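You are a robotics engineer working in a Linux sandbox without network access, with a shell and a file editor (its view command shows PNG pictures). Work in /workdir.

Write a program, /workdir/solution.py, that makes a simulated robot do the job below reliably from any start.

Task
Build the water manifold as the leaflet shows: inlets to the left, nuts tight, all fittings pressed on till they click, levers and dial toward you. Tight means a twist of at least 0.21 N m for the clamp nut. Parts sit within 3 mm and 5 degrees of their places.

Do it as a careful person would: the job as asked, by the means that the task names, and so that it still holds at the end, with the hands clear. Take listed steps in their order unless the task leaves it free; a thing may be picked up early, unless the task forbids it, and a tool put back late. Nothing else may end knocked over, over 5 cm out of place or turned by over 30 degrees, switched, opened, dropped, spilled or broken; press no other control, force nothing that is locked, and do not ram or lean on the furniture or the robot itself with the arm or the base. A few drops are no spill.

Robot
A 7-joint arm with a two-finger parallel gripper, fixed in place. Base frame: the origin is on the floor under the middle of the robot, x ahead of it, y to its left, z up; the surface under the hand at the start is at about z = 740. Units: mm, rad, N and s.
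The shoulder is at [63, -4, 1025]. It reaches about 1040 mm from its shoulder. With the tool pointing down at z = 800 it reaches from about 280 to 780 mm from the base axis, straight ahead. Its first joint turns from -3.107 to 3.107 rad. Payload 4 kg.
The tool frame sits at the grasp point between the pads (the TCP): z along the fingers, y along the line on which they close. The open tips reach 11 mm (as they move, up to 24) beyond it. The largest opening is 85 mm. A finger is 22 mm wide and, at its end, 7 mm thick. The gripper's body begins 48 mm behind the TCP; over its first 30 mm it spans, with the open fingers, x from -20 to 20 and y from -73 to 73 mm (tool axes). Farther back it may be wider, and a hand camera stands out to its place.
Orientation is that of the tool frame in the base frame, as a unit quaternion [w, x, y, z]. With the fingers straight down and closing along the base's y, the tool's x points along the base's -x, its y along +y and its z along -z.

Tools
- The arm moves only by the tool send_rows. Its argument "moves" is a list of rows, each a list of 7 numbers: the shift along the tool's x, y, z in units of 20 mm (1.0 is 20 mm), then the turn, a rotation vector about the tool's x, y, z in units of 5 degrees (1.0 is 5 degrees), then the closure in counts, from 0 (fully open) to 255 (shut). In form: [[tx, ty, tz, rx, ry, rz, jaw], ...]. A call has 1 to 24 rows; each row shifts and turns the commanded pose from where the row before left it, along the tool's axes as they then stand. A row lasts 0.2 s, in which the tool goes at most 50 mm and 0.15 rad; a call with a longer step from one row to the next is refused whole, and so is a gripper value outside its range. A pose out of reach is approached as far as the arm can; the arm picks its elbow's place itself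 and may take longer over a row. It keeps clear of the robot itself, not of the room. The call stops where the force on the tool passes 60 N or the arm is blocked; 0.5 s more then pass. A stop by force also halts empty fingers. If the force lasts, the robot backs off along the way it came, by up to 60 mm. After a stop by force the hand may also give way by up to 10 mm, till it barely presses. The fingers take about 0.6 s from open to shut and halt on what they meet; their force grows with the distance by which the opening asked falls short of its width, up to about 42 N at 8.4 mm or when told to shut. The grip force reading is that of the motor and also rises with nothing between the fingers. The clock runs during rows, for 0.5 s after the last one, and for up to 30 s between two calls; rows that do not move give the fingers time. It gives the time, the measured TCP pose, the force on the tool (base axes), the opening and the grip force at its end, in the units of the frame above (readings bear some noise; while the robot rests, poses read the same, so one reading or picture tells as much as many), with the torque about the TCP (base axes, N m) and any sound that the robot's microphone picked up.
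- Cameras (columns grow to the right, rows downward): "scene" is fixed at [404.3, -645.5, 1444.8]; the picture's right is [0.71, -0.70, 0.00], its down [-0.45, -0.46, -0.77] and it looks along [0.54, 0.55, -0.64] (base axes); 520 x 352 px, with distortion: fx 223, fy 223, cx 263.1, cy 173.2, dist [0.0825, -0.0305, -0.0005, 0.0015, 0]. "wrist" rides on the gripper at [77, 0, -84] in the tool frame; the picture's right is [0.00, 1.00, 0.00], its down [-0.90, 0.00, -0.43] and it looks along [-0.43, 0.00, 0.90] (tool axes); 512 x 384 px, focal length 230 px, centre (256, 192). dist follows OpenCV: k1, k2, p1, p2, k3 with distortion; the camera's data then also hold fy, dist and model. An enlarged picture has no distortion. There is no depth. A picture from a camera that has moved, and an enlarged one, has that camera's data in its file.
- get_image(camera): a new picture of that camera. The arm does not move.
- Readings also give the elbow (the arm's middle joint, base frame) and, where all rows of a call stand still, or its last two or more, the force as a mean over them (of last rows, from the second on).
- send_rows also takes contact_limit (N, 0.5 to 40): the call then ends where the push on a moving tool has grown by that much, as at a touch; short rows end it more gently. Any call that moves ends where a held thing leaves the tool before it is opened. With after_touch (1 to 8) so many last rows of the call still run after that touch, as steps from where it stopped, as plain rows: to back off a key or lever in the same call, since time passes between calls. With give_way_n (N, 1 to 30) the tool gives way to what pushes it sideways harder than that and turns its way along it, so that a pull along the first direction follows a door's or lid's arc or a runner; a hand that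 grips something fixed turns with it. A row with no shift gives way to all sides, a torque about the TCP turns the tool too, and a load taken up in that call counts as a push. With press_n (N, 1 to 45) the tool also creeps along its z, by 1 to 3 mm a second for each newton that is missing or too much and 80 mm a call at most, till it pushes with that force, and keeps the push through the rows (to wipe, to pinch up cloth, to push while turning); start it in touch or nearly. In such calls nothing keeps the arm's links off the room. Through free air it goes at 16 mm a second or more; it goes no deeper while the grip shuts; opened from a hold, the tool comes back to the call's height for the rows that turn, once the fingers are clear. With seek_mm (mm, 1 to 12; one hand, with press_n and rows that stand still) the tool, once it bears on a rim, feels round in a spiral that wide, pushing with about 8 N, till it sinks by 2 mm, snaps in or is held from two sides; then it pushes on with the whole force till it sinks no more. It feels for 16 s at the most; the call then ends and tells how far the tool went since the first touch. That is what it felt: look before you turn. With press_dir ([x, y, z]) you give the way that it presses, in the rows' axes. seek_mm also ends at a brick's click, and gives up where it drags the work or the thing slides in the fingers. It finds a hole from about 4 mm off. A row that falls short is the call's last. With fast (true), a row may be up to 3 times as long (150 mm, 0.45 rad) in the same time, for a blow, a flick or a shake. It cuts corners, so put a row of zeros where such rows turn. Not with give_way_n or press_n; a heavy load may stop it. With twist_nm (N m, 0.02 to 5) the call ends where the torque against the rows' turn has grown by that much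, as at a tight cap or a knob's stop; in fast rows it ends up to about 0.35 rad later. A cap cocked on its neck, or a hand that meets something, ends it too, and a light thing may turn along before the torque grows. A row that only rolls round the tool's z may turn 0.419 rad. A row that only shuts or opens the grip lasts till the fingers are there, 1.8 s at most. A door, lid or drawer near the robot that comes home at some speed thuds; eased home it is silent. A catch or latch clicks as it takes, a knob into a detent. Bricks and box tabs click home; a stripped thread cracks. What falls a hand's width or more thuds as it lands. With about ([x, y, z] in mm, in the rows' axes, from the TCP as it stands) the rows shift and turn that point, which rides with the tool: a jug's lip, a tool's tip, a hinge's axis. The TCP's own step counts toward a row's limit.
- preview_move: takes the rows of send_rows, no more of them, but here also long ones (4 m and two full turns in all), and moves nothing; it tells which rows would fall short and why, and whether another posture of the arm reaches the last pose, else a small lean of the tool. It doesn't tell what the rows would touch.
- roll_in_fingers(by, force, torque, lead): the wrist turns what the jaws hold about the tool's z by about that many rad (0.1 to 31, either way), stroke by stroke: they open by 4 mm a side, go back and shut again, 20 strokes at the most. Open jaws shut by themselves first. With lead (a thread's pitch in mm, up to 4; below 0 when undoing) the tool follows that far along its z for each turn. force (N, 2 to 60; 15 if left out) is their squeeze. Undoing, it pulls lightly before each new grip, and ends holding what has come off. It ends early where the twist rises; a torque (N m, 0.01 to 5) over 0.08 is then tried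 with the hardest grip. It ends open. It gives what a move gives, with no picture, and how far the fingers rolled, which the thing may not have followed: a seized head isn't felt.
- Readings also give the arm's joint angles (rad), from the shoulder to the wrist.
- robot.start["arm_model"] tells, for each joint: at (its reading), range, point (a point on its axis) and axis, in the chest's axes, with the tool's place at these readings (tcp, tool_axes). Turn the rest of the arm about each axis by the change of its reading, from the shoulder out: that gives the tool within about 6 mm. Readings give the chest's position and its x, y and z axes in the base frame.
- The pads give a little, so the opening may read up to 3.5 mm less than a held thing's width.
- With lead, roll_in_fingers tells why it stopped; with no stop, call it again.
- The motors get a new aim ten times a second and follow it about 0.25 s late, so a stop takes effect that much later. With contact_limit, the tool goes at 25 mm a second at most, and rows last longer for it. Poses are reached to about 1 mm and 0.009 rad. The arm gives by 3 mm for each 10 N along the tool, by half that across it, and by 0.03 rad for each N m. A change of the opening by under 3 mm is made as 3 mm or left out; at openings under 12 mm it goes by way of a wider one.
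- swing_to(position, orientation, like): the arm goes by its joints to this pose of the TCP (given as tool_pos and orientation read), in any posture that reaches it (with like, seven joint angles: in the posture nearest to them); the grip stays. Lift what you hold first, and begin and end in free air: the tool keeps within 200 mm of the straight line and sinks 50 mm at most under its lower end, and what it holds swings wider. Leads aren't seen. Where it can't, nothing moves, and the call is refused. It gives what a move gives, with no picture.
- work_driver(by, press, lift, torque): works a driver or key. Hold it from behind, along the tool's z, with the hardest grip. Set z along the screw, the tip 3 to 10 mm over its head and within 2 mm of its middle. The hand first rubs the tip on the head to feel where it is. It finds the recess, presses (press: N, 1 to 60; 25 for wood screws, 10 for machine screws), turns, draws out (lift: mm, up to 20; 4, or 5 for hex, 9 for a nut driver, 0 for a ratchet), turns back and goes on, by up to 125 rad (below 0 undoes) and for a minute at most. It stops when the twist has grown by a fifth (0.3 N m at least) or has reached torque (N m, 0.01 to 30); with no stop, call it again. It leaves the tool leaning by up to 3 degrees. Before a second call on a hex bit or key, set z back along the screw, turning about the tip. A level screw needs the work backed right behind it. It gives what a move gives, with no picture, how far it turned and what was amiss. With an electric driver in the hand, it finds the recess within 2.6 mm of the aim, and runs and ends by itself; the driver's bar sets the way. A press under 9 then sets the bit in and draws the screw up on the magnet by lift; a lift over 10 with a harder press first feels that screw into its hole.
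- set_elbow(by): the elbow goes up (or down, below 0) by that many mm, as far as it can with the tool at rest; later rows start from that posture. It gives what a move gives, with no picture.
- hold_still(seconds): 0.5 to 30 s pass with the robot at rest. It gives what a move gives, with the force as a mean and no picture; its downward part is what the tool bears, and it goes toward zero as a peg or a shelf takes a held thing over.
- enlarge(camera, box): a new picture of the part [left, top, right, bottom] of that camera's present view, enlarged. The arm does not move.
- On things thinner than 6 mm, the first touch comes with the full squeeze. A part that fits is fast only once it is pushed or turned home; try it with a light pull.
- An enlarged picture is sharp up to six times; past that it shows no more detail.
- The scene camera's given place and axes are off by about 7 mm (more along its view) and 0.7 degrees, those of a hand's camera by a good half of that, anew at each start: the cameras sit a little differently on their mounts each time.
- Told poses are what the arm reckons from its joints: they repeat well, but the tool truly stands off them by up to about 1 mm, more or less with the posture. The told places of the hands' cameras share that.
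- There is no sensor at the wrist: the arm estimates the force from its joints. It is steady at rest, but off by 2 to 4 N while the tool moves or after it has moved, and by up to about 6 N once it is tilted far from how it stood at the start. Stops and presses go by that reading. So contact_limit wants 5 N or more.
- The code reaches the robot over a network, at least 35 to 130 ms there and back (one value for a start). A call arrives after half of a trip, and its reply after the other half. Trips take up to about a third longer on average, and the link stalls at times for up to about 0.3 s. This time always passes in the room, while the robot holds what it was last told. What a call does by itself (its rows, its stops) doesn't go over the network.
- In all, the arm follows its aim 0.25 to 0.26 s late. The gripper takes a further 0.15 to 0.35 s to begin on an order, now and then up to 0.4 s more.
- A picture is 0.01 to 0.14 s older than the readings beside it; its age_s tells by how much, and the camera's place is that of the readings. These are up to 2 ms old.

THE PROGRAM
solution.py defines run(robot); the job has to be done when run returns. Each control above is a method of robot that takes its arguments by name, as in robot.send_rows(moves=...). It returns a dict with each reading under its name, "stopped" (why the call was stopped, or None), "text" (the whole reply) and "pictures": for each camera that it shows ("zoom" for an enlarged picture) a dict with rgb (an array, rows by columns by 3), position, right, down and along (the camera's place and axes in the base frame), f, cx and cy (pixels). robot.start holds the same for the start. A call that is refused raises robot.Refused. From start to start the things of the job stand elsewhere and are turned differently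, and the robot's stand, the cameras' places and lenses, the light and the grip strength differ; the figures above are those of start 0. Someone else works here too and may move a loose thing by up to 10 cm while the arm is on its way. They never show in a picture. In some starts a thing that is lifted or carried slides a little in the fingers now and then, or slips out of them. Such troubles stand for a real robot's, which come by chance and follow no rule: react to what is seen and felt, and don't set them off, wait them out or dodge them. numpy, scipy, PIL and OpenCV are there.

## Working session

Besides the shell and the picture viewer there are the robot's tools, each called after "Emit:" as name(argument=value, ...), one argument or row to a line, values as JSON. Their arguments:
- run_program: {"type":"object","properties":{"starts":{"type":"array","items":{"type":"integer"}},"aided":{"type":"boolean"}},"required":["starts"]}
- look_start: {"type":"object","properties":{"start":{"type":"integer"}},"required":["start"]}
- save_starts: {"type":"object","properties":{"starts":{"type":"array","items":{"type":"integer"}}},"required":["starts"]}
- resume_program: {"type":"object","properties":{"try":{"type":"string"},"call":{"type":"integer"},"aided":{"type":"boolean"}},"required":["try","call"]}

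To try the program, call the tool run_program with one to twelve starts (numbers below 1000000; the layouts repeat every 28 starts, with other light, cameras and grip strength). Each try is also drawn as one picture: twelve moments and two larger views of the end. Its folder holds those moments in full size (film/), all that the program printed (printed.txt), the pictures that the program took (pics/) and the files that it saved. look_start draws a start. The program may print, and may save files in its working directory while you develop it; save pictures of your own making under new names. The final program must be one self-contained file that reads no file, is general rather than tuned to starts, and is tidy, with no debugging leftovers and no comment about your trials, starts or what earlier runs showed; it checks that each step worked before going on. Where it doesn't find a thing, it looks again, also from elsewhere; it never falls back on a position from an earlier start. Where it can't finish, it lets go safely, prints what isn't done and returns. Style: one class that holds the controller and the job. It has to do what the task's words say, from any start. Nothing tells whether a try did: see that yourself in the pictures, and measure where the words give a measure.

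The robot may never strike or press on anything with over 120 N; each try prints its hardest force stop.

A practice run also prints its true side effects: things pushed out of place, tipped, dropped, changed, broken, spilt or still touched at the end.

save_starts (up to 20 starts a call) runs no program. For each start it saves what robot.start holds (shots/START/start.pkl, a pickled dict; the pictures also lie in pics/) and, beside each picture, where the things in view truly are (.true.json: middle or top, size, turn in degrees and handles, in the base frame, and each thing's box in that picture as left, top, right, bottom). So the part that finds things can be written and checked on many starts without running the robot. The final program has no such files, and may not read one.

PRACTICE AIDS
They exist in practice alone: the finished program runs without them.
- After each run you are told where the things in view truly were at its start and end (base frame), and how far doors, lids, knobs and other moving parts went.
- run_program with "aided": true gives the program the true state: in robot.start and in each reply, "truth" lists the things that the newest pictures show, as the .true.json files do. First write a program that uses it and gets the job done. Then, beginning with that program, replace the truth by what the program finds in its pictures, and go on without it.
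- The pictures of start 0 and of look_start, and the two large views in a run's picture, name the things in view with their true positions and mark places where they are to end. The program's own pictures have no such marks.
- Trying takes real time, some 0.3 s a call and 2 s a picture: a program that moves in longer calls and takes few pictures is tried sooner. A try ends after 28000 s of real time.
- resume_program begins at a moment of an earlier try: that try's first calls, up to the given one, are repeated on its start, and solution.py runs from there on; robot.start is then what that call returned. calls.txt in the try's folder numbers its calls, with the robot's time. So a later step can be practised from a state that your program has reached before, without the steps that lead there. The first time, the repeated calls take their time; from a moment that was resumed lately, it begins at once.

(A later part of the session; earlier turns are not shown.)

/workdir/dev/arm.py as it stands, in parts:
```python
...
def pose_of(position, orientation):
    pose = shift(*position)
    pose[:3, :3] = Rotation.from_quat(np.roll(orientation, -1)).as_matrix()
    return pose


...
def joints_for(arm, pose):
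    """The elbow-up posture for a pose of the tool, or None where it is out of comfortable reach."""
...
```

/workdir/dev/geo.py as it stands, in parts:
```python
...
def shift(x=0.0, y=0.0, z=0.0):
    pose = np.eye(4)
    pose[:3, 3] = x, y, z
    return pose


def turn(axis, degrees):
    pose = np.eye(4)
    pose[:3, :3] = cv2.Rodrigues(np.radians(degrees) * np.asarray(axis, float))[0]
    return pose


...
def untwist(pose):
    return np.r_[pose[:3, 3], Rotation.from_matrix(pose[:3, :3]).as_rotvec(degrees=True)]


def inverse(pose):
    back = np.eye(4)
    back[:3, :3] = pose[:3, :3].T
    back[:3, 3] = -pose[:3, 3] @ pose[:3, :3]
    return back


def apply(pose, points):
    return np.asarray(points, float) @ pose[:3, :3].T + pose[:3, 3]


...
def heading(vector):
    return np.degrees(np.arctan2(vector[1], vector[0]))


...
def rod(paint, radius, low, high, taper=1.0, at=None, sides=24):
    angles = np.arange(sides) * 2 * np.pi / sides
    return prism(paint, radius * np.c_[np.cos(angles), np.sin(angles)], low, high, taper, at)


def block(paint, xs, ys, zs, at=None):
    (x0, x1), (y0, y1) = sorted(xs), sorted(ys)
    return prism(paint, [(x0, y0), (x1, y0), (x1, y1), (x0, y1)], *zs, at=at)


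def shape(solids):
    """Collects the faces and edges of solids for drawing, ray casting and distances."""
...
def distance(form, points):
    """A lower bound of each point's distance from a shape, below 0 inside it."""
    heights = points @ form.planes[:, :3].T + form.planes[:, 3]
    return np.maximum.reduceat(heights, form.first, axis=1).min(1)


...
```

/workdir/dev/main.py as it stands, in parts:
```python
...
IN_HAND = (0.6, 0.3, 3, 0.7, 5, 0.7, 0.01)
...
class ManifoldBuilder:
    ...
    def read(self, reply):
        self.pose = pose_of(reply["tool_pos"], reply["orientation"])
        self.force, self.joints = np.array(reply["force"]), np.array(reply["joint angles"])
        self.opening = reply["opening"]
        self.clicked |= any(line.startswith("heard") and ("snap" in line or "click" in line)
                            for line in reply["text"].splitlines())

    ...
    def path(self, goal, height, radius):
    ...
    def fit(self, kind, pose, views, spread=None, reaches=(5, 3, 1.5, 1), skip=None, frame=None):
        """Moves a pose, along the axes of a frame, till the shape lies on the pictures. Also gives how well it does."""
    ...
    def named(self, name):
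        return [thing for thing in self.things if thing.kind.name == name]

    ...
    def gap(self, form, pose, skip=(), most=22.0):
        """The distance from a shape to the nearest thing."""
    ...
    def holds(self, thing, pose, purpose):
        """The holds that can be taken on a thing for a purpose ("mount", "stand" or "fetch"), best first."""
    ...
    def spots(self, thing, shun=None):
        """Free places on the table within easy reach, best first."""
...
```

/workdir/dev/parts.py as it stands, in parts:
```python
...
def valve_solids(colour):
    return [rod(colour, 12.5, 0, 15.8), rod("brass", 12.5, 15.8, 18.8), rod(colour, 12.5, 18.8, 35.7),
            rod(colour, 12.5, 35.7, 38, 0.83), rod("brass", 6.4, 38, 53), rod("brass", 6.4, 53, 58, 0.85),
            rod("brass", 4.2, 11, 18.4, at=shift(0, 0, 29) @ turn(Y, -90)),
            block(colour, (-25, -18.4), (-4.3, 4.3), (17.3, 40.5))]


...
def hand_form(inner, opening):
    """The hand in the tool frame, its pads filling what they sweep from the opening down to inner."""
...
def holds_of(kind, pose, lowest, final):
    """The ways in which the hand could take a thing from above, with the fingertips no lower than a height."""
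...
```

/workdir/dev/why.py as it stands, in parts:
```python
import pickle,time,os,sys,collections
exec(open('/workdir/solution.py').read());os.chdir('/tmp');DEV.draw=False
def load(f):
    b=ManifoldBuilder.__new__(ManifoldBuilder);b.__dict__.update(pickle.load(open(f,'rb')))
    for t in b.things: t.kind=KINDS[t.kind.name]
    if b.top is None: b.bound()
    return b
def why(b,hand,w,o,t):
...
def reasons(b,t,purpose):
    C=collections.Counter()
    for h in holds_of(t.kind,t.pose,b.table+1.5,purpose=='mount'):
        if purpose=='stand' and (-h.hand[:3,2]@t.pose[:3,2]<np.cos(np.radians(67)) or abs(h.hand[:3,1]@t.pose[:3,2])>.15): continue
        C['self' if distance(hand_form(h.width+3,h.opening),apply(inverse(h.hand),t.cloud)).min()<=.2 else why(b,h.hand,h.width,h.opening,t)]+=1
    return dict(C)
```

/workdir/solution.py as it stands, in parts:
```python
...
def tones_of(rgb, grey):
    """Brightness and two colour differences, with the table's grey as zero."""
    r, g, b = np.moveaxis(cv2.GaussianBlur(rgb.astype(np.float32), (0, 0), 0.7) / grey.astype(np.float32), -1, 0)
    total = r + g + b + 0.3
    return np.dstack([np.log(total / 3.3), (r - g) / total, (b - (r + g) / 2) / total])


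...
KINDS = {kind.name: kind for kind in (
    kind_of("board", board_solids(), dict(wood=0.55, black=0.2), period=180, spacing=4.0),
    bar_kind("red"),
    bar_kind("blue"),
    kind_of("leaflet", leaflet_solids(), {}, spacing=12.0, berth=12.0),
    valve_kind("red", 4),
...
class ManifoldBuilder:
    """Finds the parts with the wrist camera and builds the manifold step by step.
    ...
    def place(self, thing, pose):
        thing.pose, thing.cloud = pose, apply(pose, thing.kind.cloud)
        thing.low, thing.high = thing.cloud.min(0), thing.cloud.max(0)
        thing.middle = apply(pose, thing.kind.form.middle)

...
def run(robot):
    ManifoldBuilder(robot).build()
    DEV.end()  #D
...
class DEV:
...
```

View /tmp/a.png

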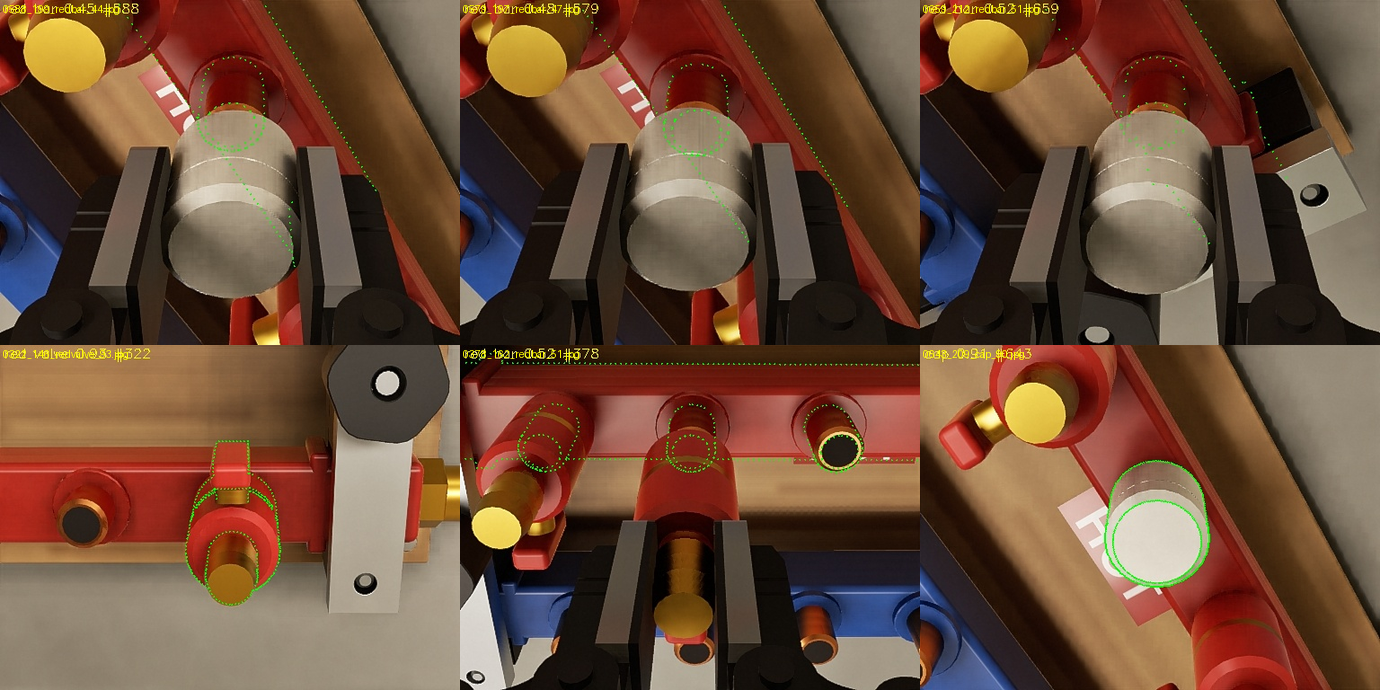

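```bash
cd /workdir
ls shots/5 shots/5/pics; python3 - <<'E'
import json,glob
for f in sorted(glob.glob('/workdir/shots/5/pics/*true.json')):
    d=json.load(open(f)); d=d if isinstance(d,list) else d.get('things',d)
    print(f,len(d))
    if 'scene' in f:
        for t in d[:30]: print(str({k:v for k,v in t.items() if k!='box'})[:170])
E
```

```text
shots/5:
pics
start.pkl

shots/5/pics:
000_scene.json
000_scene.png
000_scene.true.json
000_wrist.json
000_wrist.png
000_wrist.true.json
/workdir/shots/5/pics/000_scene.true.json 16
{'name': 'red manifold bar', 'centre': [624.0, 31.0, 762.0], 'size': [362.0, 32.0, 45.0], 'yaw': -90.0, 'tilt': 0, 'foot_top_z': [740.0, 785.0]}
{'name': 'blue manifold bar', 'centre': [571.0, 53.0, 762.0], 'size': [362.0, 32.0, 45.0], 'yaw': -90.0, 'tilt': 0, 'foot_top_z': [740.0, 785.0]}
{'name': 'clamp strap', 'centre': [389.0, 288.0, 745.0], 'size': [144.0, 22.0, 10.0], 'yaw': -20.0, 'tilt': 0, 'foot_top_z': [740.0, 750.0]}
{'name': 'clamp strap', 'centre': [414.0, -458.0, 745.0], 'size': [144.0, 22.0, 10.0], 'yaw': 91.0, 'tilt': 0, 'foot_top_z': [740.0, 750.0]}
{'name': 'red push-fit valve', 'centre': [361.0, 102.0, 751.0], 'size': [25.0, 38.0, 58.0], 'yaw': 166.0, 'tilt': 90, 'foot_top_z': [733.0, 768.0]}
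{'name': 'red push-fit valve', 'centre': [548.0, 329.0, 751.0], 'size': [25.0, 38.0, 58.0], 'yaw': 96.0, 'tilt': 90, 'foot_top_z': [733.0, 768.0]}
{'name': 'white stop cap', 'centre': [402.0, 407.0, 753.0], 'size': [25.0, 25.0, 26.0], 'yaw': 121.0, 'tilt': 0, 'foot_top_z': [740.0, 766.0]}
{'name': 'red push-fit valve', 'centre': [521.0, 454.0, 751.0], 'size': [25.0, 38.0, 58.0], 'yaw': 131.0, 'tilt': 90, 'foot_top_z': [733.0, 768.0]}
{'name': 'red push-fit valve', 'centre': [704.0, 381.0, 751.0], 'size': [25.0, 38.0, 58.0], 'yaw': 3.0, 'tilt': 90, 'foot_top_z': [733.0, 768.0]}
{'name': 'white stop cap', 'centre': [309.0, 176.0, 753.0], 'size': [25.0, 25.0, 26.0], 'yaw': -66.0, 'tilt': 0, 'foot_top_z': [740.0, 766.0]}
{'name': 'blue push-fit valve', 'centre': [510.0, -219.0, 751.0], 'size': [25.0, 38.0, 58.0], 'yaw': 154.0, 'tilt': 90, 'foot_top_z': [733.0, 768.0]}
{'name': 'blue push-fit valve', 'centre': [622.0, -192.0, 751.0], 'size': [25.0, 38.0, 58.0], 'yaw': 66.0, 'tilt': 90, 'foot_top_z': [733.0, 768.0]}
{'name': 'blue push-fit valve', 'centre': [331.0, -110.0, 751.0], 'size': [25.0, 38.0, 58.0], 'yaw': 135.0, 'tilt': 90, 'foot_top_z': [733.0, 768.0]}
{'name': 'pressure gauge', 'centre': [704.0, -213.0, 751.0], 'size': [40.0, 25.0, 67.0], 'yaw': -161.0, 'tilt': 94, 'foot_top_z': [736.0, 767.0]}
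{'name': 'blue push-fit valve', 'centre': [571.0, -437.0, 751.0], 'size': [25.0, 38.0, 58.0], 'yaw': 122.0, 'tilt': 90, 'foot_top_z': [733.0, 768.0]}
{'name': 'blue push-fit valve', 'centre': [525.0, -300.0, 751.0], 'size': [25.0, 38.0, 58.0], 'yaw': 3.0, 'tilt': 90, 'foot_top_z': [733.0, 768.0]}
/workdir/shots/5/pics/000_wrist.true.json 16
```

```bash
cd /workdir; cat > /tmp/q1.py <<'E'
exec(open('/workdir/dev/why.py').read())
def recs(f):
    with open(f,'rb') as h:
        while True:
            try: yield pickle.load(h)
            except EOFError: return
R=list(recs('/workdir/runs/024_start0/rec.pkl'))
b=load('/workdir/runs/024_start0/state6.pkl')
for n in (240,241,438,439,440,441,442,443):
    c,a,r=R[n]
    if 'tool_pos' in r: print(n,c,r['tool_pos'],r['joint angles'],r['stopped'],joints_for(b.arm,pose_of(r['tool_pos'],r['orientation'])))
# planner loop
b=load('/tmp/fail_t5.pkl') if os.path.exists('/tmp/fail_t5.pkl') else None
for t in b.named('red valve'):
    if t.loose:
        print(t.middle.round(),round(heading(t.pose[:3,2])),reasons(b,t,'stand'))
        for h in islice(b.holds(t,t.pose,'stand'),3):
            g=inverse(h.hand)@t.pose
            sp=next(b.spots(t))
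            print('  lean',np.degrees(np.arccos(-h.hand[2,2])).round(),h.width,sp,[why(b,shift(*sp,b.table)@turn(Z,y)@inverse(g),h.width,h.opening,t) for y in range(0,360,30)])
E
timeout 100 python3 /tmp/q1.py; grep -n -B3 -m1 NOPATH runs/024_start0/log.txt | cut -c1-170
```

```text
240 send_rows [501.8, 161.1, 885.5] [-0.087, 0.665, -0.703, 1.646, 0.494, 1.021, 2.37] None [0.34951099 0.54953256 0.         1.66448666 0.00572195 0.93049235
 2.79237231]
241 send_rows [500.7, 160.1, 885.3] [-0.089, 0.663, -0.705, 1.649, 0.494, 1.019, 2.37] None [0.34831454 0.5471912  0.         1.66966699 0.00573863 0.92764798
 2.79354553]
438 send_rows [610.9, 165.2, 1109.6] [0.161, 0.721, -0.407, 0.642, 0.274, 1.81, 1.689] None [0.28955916 0.6905935  0.         0.65569274 0.00209408 1.79302201
 1.80951159]
439 send_rows [500.2, 160.4, 937.1] [-0.075, 0.567, -0.663, 1.585, 0.379, 1.117, 2.459] None [ 3.45660522e-01  4.74028957e-01  0.00000000e+00  1.60324776e+00
 -1.02048999e-03  1.05885705e+00  2.79214766e+00]
440 send_rows [501.0, 160.3, 884.7] [-0.054, 0.637, -0.63, 1.66, 0.436, 0.984, 2.421] None None
443 send_rows [501.4, 160.4, 944.9] [-0.082, 0.564, -0.675, 1.567, 0.379, 1.14, 2.47] None None
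[520. 360. 751.] 0 {'ikhover': 8, 'ik': 8, 'ok3': 2, 'ok2': 2, 'self': 4}
  lean 25.0 25 [520 360] ['body', 'ikhover', 'ik', 'ik', 'ik', 'ik', 'ik', 'body', 'ik', 'ik', 'ik', 'ik']
  lean 25.0 25 [520 360] ['body', 'ikhover', 'ik', 'ik', 'ik', 'ik', 'ik', 'body', 'ik', 'ik', 'ik', 'ik']
[362. 107. 750.] 77 {'gap:board': 12, 'ik': 8, 'self': 4}
137-#442 966s p103 grasp red valve [-0.6 0.1 -2.3 0.0 -2.1 -0.2] 0.83
138-#442 966s p103 aim red valve [501.8 159.9 792.4] [0.6 -0.3 -0.0] 0.73
139-#442 966s p103 TROUBLE InterruptedError() ((advance 1510) (put_in 1467) (enter 1367) (aim 1355))
140:#443 968s p103 NOPATH 20 [634.8 117.1 881.5]
```

```bash
cd /workdir; cat > /tmp/q1.py <<'E'
exec(open('/workdir/dev/why.py').read())
st=pickle.load(open('/workdir/shots/5/start.pkl','rb'));print(np.round(st['arm_model']['range'],2).tolist())
b=load('/tmp/fail_t5.pkl')
print(b.named('board')[0].pose[:3,3])
for t in b.named('red valve'):
    if t.loose and t.middle[0]<400:
        print(t.pose.round(2))
        for h in holds_of(t.kind,t.pose,b.table+1.5,False):
            l=np.degrees(np.arccos(min(1,-h.hand[2,2]))).round()
            if l<16 and h.opening-h.width<10:
                f=hand_form(h.width,h.opening)
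                print(h.centre,h.opening,l,round(heading(h.hand[:3,1])+90),'self' if distance(hand_form(h.width+3,h.opening),apply(inverse(h.hand),t.cloud)).min()<=.2 else why(b,h.hand,h.width,h.opening,t),round(b.gap(f,h.hand,[t]),1))
E
timeout 100 python3 /tmp/q1.py; python3 - <<'E'
import cv2
im=cv2.imread('/tmp/t5/chart1.jpg');h,w=im.shape[:2]
x0,y0=420-580,-900
c=im[(0-y0)//2:(260-y0)//2,(260-x0)//2:(560-x0)//2];cv2.imwrite('/tmp/a.png',cv2.resize(c,None,fx=3,fy=3))
E
```

```text
[[-3.05, 3.05], [-2.2, 2.2], [-3.05, 3.05], [0.03, 2.53], [-3.05, 3.05], [-2.04, 2.04], [-3.05, 3.05]]
[462.24637865  52.88788154 740.0000085 ]
[[ 9.2000e-01  3.2000e-01  2.3000e-01  3.6128e+02]
 [-2.2000e-01 -7.0000e-02  9.7000e-01  7.7050e+01]
 [ 3.3000e-01 -9.4000e-01  0.0000e+00  7.5247e+02]
 [ 0.0000e+00  0.0000e+00  0.0000e+00  1.0000e+00]]
(0, 0, 50) 20 0.0 77 self -4.8
(0, 0, 50) 20 0.0 257 self -4.8
(0, 0, 50) 20 0.0 77 gap:board -0.5
(0, 0, 50) 20 0.0 257 gap:board -0.5
(0, 0, 50) 20 15.0 77 self -1.2
(0, 0, 50) 20 15.0 257 gap:board -4.7
(0, 0, 50) 20 15.0 77 gap:board -4.7
(0, 0, 50) 20 15.0 257 self -1.2
(0, 0, 4) 32 0.0 77 gap:board -1.0
(0, 0, 4) 32 0.0 257 gap:board -1.0
(0, 0, 4) 32 15.0 77 gap:board 0.4
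(0, 0, 4) 32 15.0 257 gap:board -3.0
(0, 0, 4) 32 15.0 77 gap:board -3.0
(0, 0, 4) 32 15.0 257 gap:board 0.4
(0, 0, 29) 65 0.0 167 gap:board 0.2
(0, 0, 29) 65 0.0 -13 gap:board 0.2
(0, 0, 29) 65 15.0 167 ik -0.5
(0, 0, 29) 65 15.0 -13 ik -0.8
(0, 0, 29) 65 15.0 167 ik -0.8
(0, 0, 29) 65 15.0 -13 gap:board -0.5
```

View /tmp/a.png

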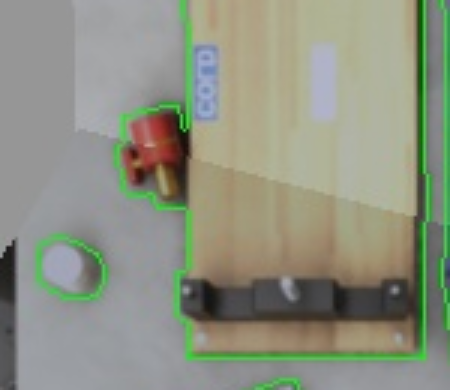

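```bash
cd /workdir/runs/024_start0; python3 - <<'E'
import cv2,glob,numpy as np
fs=[sorted(glob.glob('fits/%04d*redvalve*'%n))[0] for n in (243,248,219)]
cv2.imwrite('/tmp/a.png',np.hstack([cv2.resize(cv2.imread(f)[30:384,130:390],None,fx=1.6,fy=1.6) for f in fs]))
E
```

```text
(no output)
```

View /tmp/a.png

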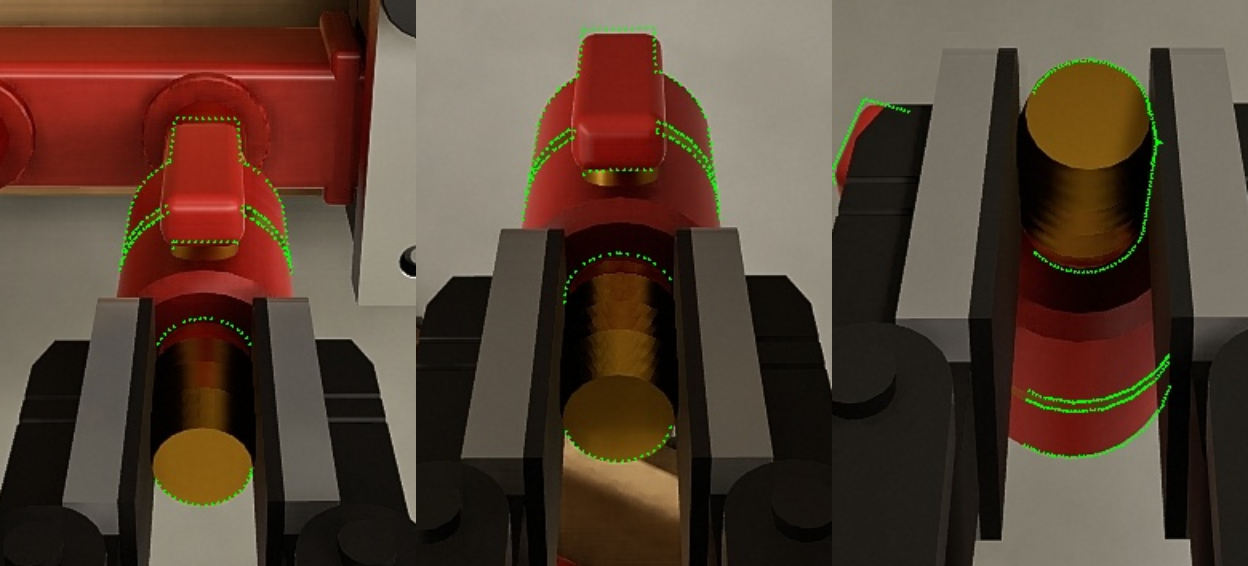

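```bash
cd /workdir; cat > dev/replay.py <<'E'
# replay.py RUNDIR : re-runs the solution of that run on its recorded replies and dumps fit inputs to RUNDIR/cases.pkl
import pickle,sys,os,copy
run_dir=os.path.abspath(sys.argv[1]);src=sys.argv[2] if len(sys.argv)>2 else run_dir+'/solution.py'
exec(open(src).read());os.makedirs('/tmp/rp',exist_ok=True);os.chdir('/tmp/rp');os.system('rm -rf /tmp/rp/*');DEV.draw=False
h=open(run_dir+'/rec.pkl','rb')
class Fake:
    class Refused(Exception): pass
    start=pickle.load(h)
    def __getattr__(s,name):
        def f(**a):
            c,args,r=pickle.load(h);assert c==name,(c,name,DEV.n)
            for p in r['pictures'].values(): p['rgb']=cv2.imdecode(p['rgb'],1)
            return r
        return f
out=open(run_dir+'/cases.pkl','wb')
def snap(s,tag,**k):
    st={a:v for a,v in s.__dict__.items() if a not in('robot','plain')}
    def slim(v): return Record(**{**v.__dict__,'tones':None,'rgb':cv2.imencode('.png',v.rgb)[1],'clear':cv2.imencode('.png',v.clear)[1]})
    ths=[Record(kind=t.kind.name,pose=t.pose,loose=t.loose) for t in s.things];st['things']=ths
    st['held']=None if s.held is None else ths[[t is s.held for t in s.things].index(True)]
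    k['views']=[slim(v) for v in k['views']];pickle.dump((tag,DEV.n,st,k),out)
mg=ManifoldBuilder.measure_grasp
def m2(s,views): snap(s,'grasp',views=views,caller=sys._getframe(1).f_code.co_name);return mg(s,views)
ManifoldBuilder.measure_grasp=m2
try: run(Fake())
except (EOFError,AssertionError) as e: print('ended',repr(e))
E
cat >> dev/why.py <<'E'
def cases(f):
    with open(f,'rb') as h:
        while True:
            try: tag,n,st,k=pickle.load(h)
            except EOFError: return
            b=ManifoldBuilder.__new__(ManifoldBuilder);b.__dict__.update(st)
            for t in b.things: t.kind=KINDS[t.kind];b.place(t,t.pose)
            for v in k['views']: v.rgb=cv2.imdecode(v.rgb,1);v.clear=cv2.imdecode(v.clear,0);v.tones=tones_of(v.rgb,v.grey)
            yield tag,n,b,k
def recs(f):
    with open(f,'rb') as h:
        while True:
            try: yield pickle.load(h)
            except EOFError: return
E
ls runs/024_start0; (timeout 300 python3 dev/replay.py runs/024_start0 solution.py; timeout 400 python3 dev/replay.py runs/024_start19 solution.py) 2>&1 | cut -c1-150; ls -la runs/024_start*/cases.pkl; du -sh runs; df -h /workdir | tail -1
```

```text
calls.txt
chart1.jpg
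chart2.jpg
film
film.png
fits
log.txt
pics
printed.txt
rec.pkl
solution.py
state0.pkl
state1.pkl
state2.pkl
state3.pkl
state4.pkl
state5.pkl
state6.pkl
Not finished: the red valve would not go in. Still to be put in: red valve, red valve, red valve, red valve, cap, cap, blue valve, blue valve, blue va
troubles 16 calls 443 t 968 cpu 18 wall 18
Not finished: the blue valve would not go in. Still to be put in: blue valve, gauge
troubles 10 calls 1401 t 2319 cpu 44 wall 43
-rw-r--r-- 1 agent agent  5762303 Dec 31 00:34 runs/024_start0/cases.pkl
-rw-r--r-- 1 agent agent 14040668 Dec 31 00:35 runs/024_start19/cases.pkl
665M	runs
/dev/vda        252G  2.4G   79G   3% /
```

```bash
cd /workdir; cat > /tmp/q2.py <<'E'
exec(open('/workdir/dev/why.py').read())
C=[];last=None
for r in ('024_start0','024_start19'):
    for tag,n,b,k in cases(f'/workdir/runs/{r}/cases.pkl'):
        key=tuple(b.held.pose[:3,3].round(2))
        if key!=last and 'valve' in b.held.kind.name: C.append((n,b,k))
        last=key
def V(colour,neck,lev=0):
    S=valve_solids(colour)
    if neck: S[4:5]=[rod(colour,5.0,38,neck),rod('brass',6.4,neck,53)]
    if lev: S[-1]=block(colour,(-25+lev,-18.4-lev),(-4.3,4.3),(17.3+lev,40.5-lev))
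    return shape(S)
for neck,lev,sp in ((0,0,IN_HAND[:6]),(40,0,IN_HAND[:6]),(41,0,IN_HAND[:6]),(42,0,IN_HAND[:6]),(41,.4,IN_HAND[:6]),(41,.4,(.5,.3,.5,.3,.5,.5))):
    out={}
    for n,b,k in C:
        kind=Record(**{**b.held.kind.__dict__,'form':V(b.held.kind.name.split()[0],neck,lev)});pose=b.pose@b.grasp
        frame=shift(*(apply(pose,b.hold.centre)-b.pose[:3,3]))@b.pose
        best,f=b.fit(kind,pose,k['views'],(*sp,5),(3,1.5,1),b.held,frame)
        d=untwist(inverse(frame)@best@inverse(pose)@frame);s=(best[:3,3]-pose[:3,3])@b.pose[:3,:3]
        cls=k['caller']+str(b.hold.width)+('F' if b.grasp[0,0]<-.5 else 'B' if b.grasp[0,0]>.5 else 'S')*(k['caller']=='aim')
        out.setdefault(cls,[]).append(np.r_[s,d[3:5],f])
    print(neck,lev,sp)
    for c,v in out.items(): print('   %-12s'%c,len(v),np.mean(v,0).round(2),np.std(v,0).round(1))
E
timeout 300 python3 /tmp/q2.py
```

```text
0 0 (0.6, 0.3, 3, 0.7, 5, 0.7)
   put_down13   10 [-0.58 -1.01  0.87  0.3  -0.4   0.93] [0.5 1.3 0.6 1.1 1.1 0. ]
   aim13F       14 [-1.05  0.35 -1.31 -0.22 -0.87  0.84] [1.3 0.4 0.7 0.4 1.2 0. ]
   aim13B       3 [ 0.32 -0.97  0.5   0.44  0.29  0.87] [0.4 0.4 0.6 0.4 0.3 0. ]
   put_down25   18 [-0.08 -0.53  1.28 -0.23  0.79  0.94] [0.5 0.2 0.2 0.5 0.3 0. ]
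   put_down58   1 [-1.46 -0.81  0.37 -0.55  2.99  0.99] [0. 0. 0. 0. 0. 0.]
40 0 (0.6, 0.3, 3, 0.7, 5, 0.7)
   put_down13   10 [-0.07 -1.04  0.58  0.27  0.05  0.94] [0.5 1.3 0.7 0.9 0.9 0. ]
   aim13F       14 [-1.12  0.34 -1.18 -0.21 -0.92  0.83] [1.3 0.4 0.7 0.4 1.2 0. ]
   aim13B       3 [ 0.31 -0.99  0.54  0.49  0.31  0.85] [0.5 0.4 0.6 0.3 0.3 0. ]
   put_down25   18 [-0.14 -0.57  1.54 -0.05  1.18  0.94] [0.4 0.2 0.3 0.6 0.4 0. ]
   put_down58   1 [-1.31 -0.77  0.2  -0.53  2.6   0.91] [0. 0. 0. 0. 0. 0.]
41 0 (0.6, 0.3, 3, 0.7, 5, 0.7)
   put_down13   10 [ 0.12 -1.08  0.49  0.31  0.26  0.93] [0.5 1.3 0.6 1.  1.  0. ]
   aim13F       14 [-1.11  0.35 -1.22 -0.25 -0.92  0.89] [1.2 0.4 0.7 0.4 1.  0. ]
   aim13B       3 [ 0.37 -0.99  0.52  0.44  0.43  0.92] [0.4 0.4 0.6 0.4 0.2 0. ]
   put_down25   18 [-0.14 -0.57  1.55 -0.03  1.21  0.93] [0.4 0.2 0.3 0.6 0.4 0. ]
   put_down58   1 [-1.29 -0.76  0.18 -0.55  2.32  0.9 ] [0. 0. 0. 0. 0. 0.]
42 0 (0.6, 0.3, 3, 0.7, 5, 0.7)
   put_down13   10 [ 0.31 -1.1   0.39  0.31  0.47  0.92] [0.6 1.3 0.7 1.  1.  0. ]
   aim13F       14 [-1.25  0.35 -1.05 -0.22 -1.1   0.89] [1.1 0.4 0.8 0.4 0.9 0. ]
   aim13B       3 [ 0.23 -0.97  0.54  0.42  0.08  0.92] [0.4 0.4 0.6 0.4 0.3 0. ]
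   put_down25   18 [-0.12 -0.56  1.48 -0.09  1.12  0.94] [0.4 0.2 0.2 0.6 0.4 0. ]
   put_down58   1 [-1.27 -0.76  0.21 -0.56  1.14  0.92] [0. 0. 0. 0. 0. 0.]
41 0.4 (0.6, 0.3, 3, 0.7, 5, 0.7)
   put_down13   10 [ 0.3  -1.1   0.31  0.03  0.3   0.94] [0.4 1.3 0.7 1.  0.9 0. ]
   aim13F       14 [-1.02  0.37 -1.3  -0.27 -0.74  0.9 ] [1.2 0.4 0.8 0.4 1.2 0. ]
   aim13B       3 [ 0.43 -0.96  0.23  0.4   0.26  0.91] [0.4 0.4 0.7 0.4 0.3 0. ]
   put_down25   18 [-0.01 -0.67  1.51  0.96  1.47  0.97] [0.5 0.2 0.3 0.7 0.5 0. ]
   put_down58   1 [-1.31 -0.79  0.16 -0.46  3.44  0.91] [0. 0. 0. 0. 0. 0.]
41 0.4 (0.5, 0.3, 0.5, 0.3, 0.5, 0.5)
   put_down13   10 [ 0.25 -1.02  0.3  -0.04  0.22  0.94] [0.3 1.2 0.6 0.9 0.7 0. ]
   aim13F       14 [-1.17  0.3  -0.48 -0.11 -0.2   0.92] [1.1 0.4 0.3 0.2 0.4 0. ]
   aim13B       3 [ 0.44 -0.89  0.09  0.26  0.15  0.92] [0.5 0.3 0.3 0.2 0.1 0. ]
   put_down25   18 [ 0.15 -0.63  0.52  0.51  0.07  0.95] [0.4 0.2 0.1 0.8 0.1 0. ]
   put_down58   1 [-1.17 -0.81 -0.02 -0.22  3.24  0.92] [0. 0. 0. 0. 0. 0.]
```

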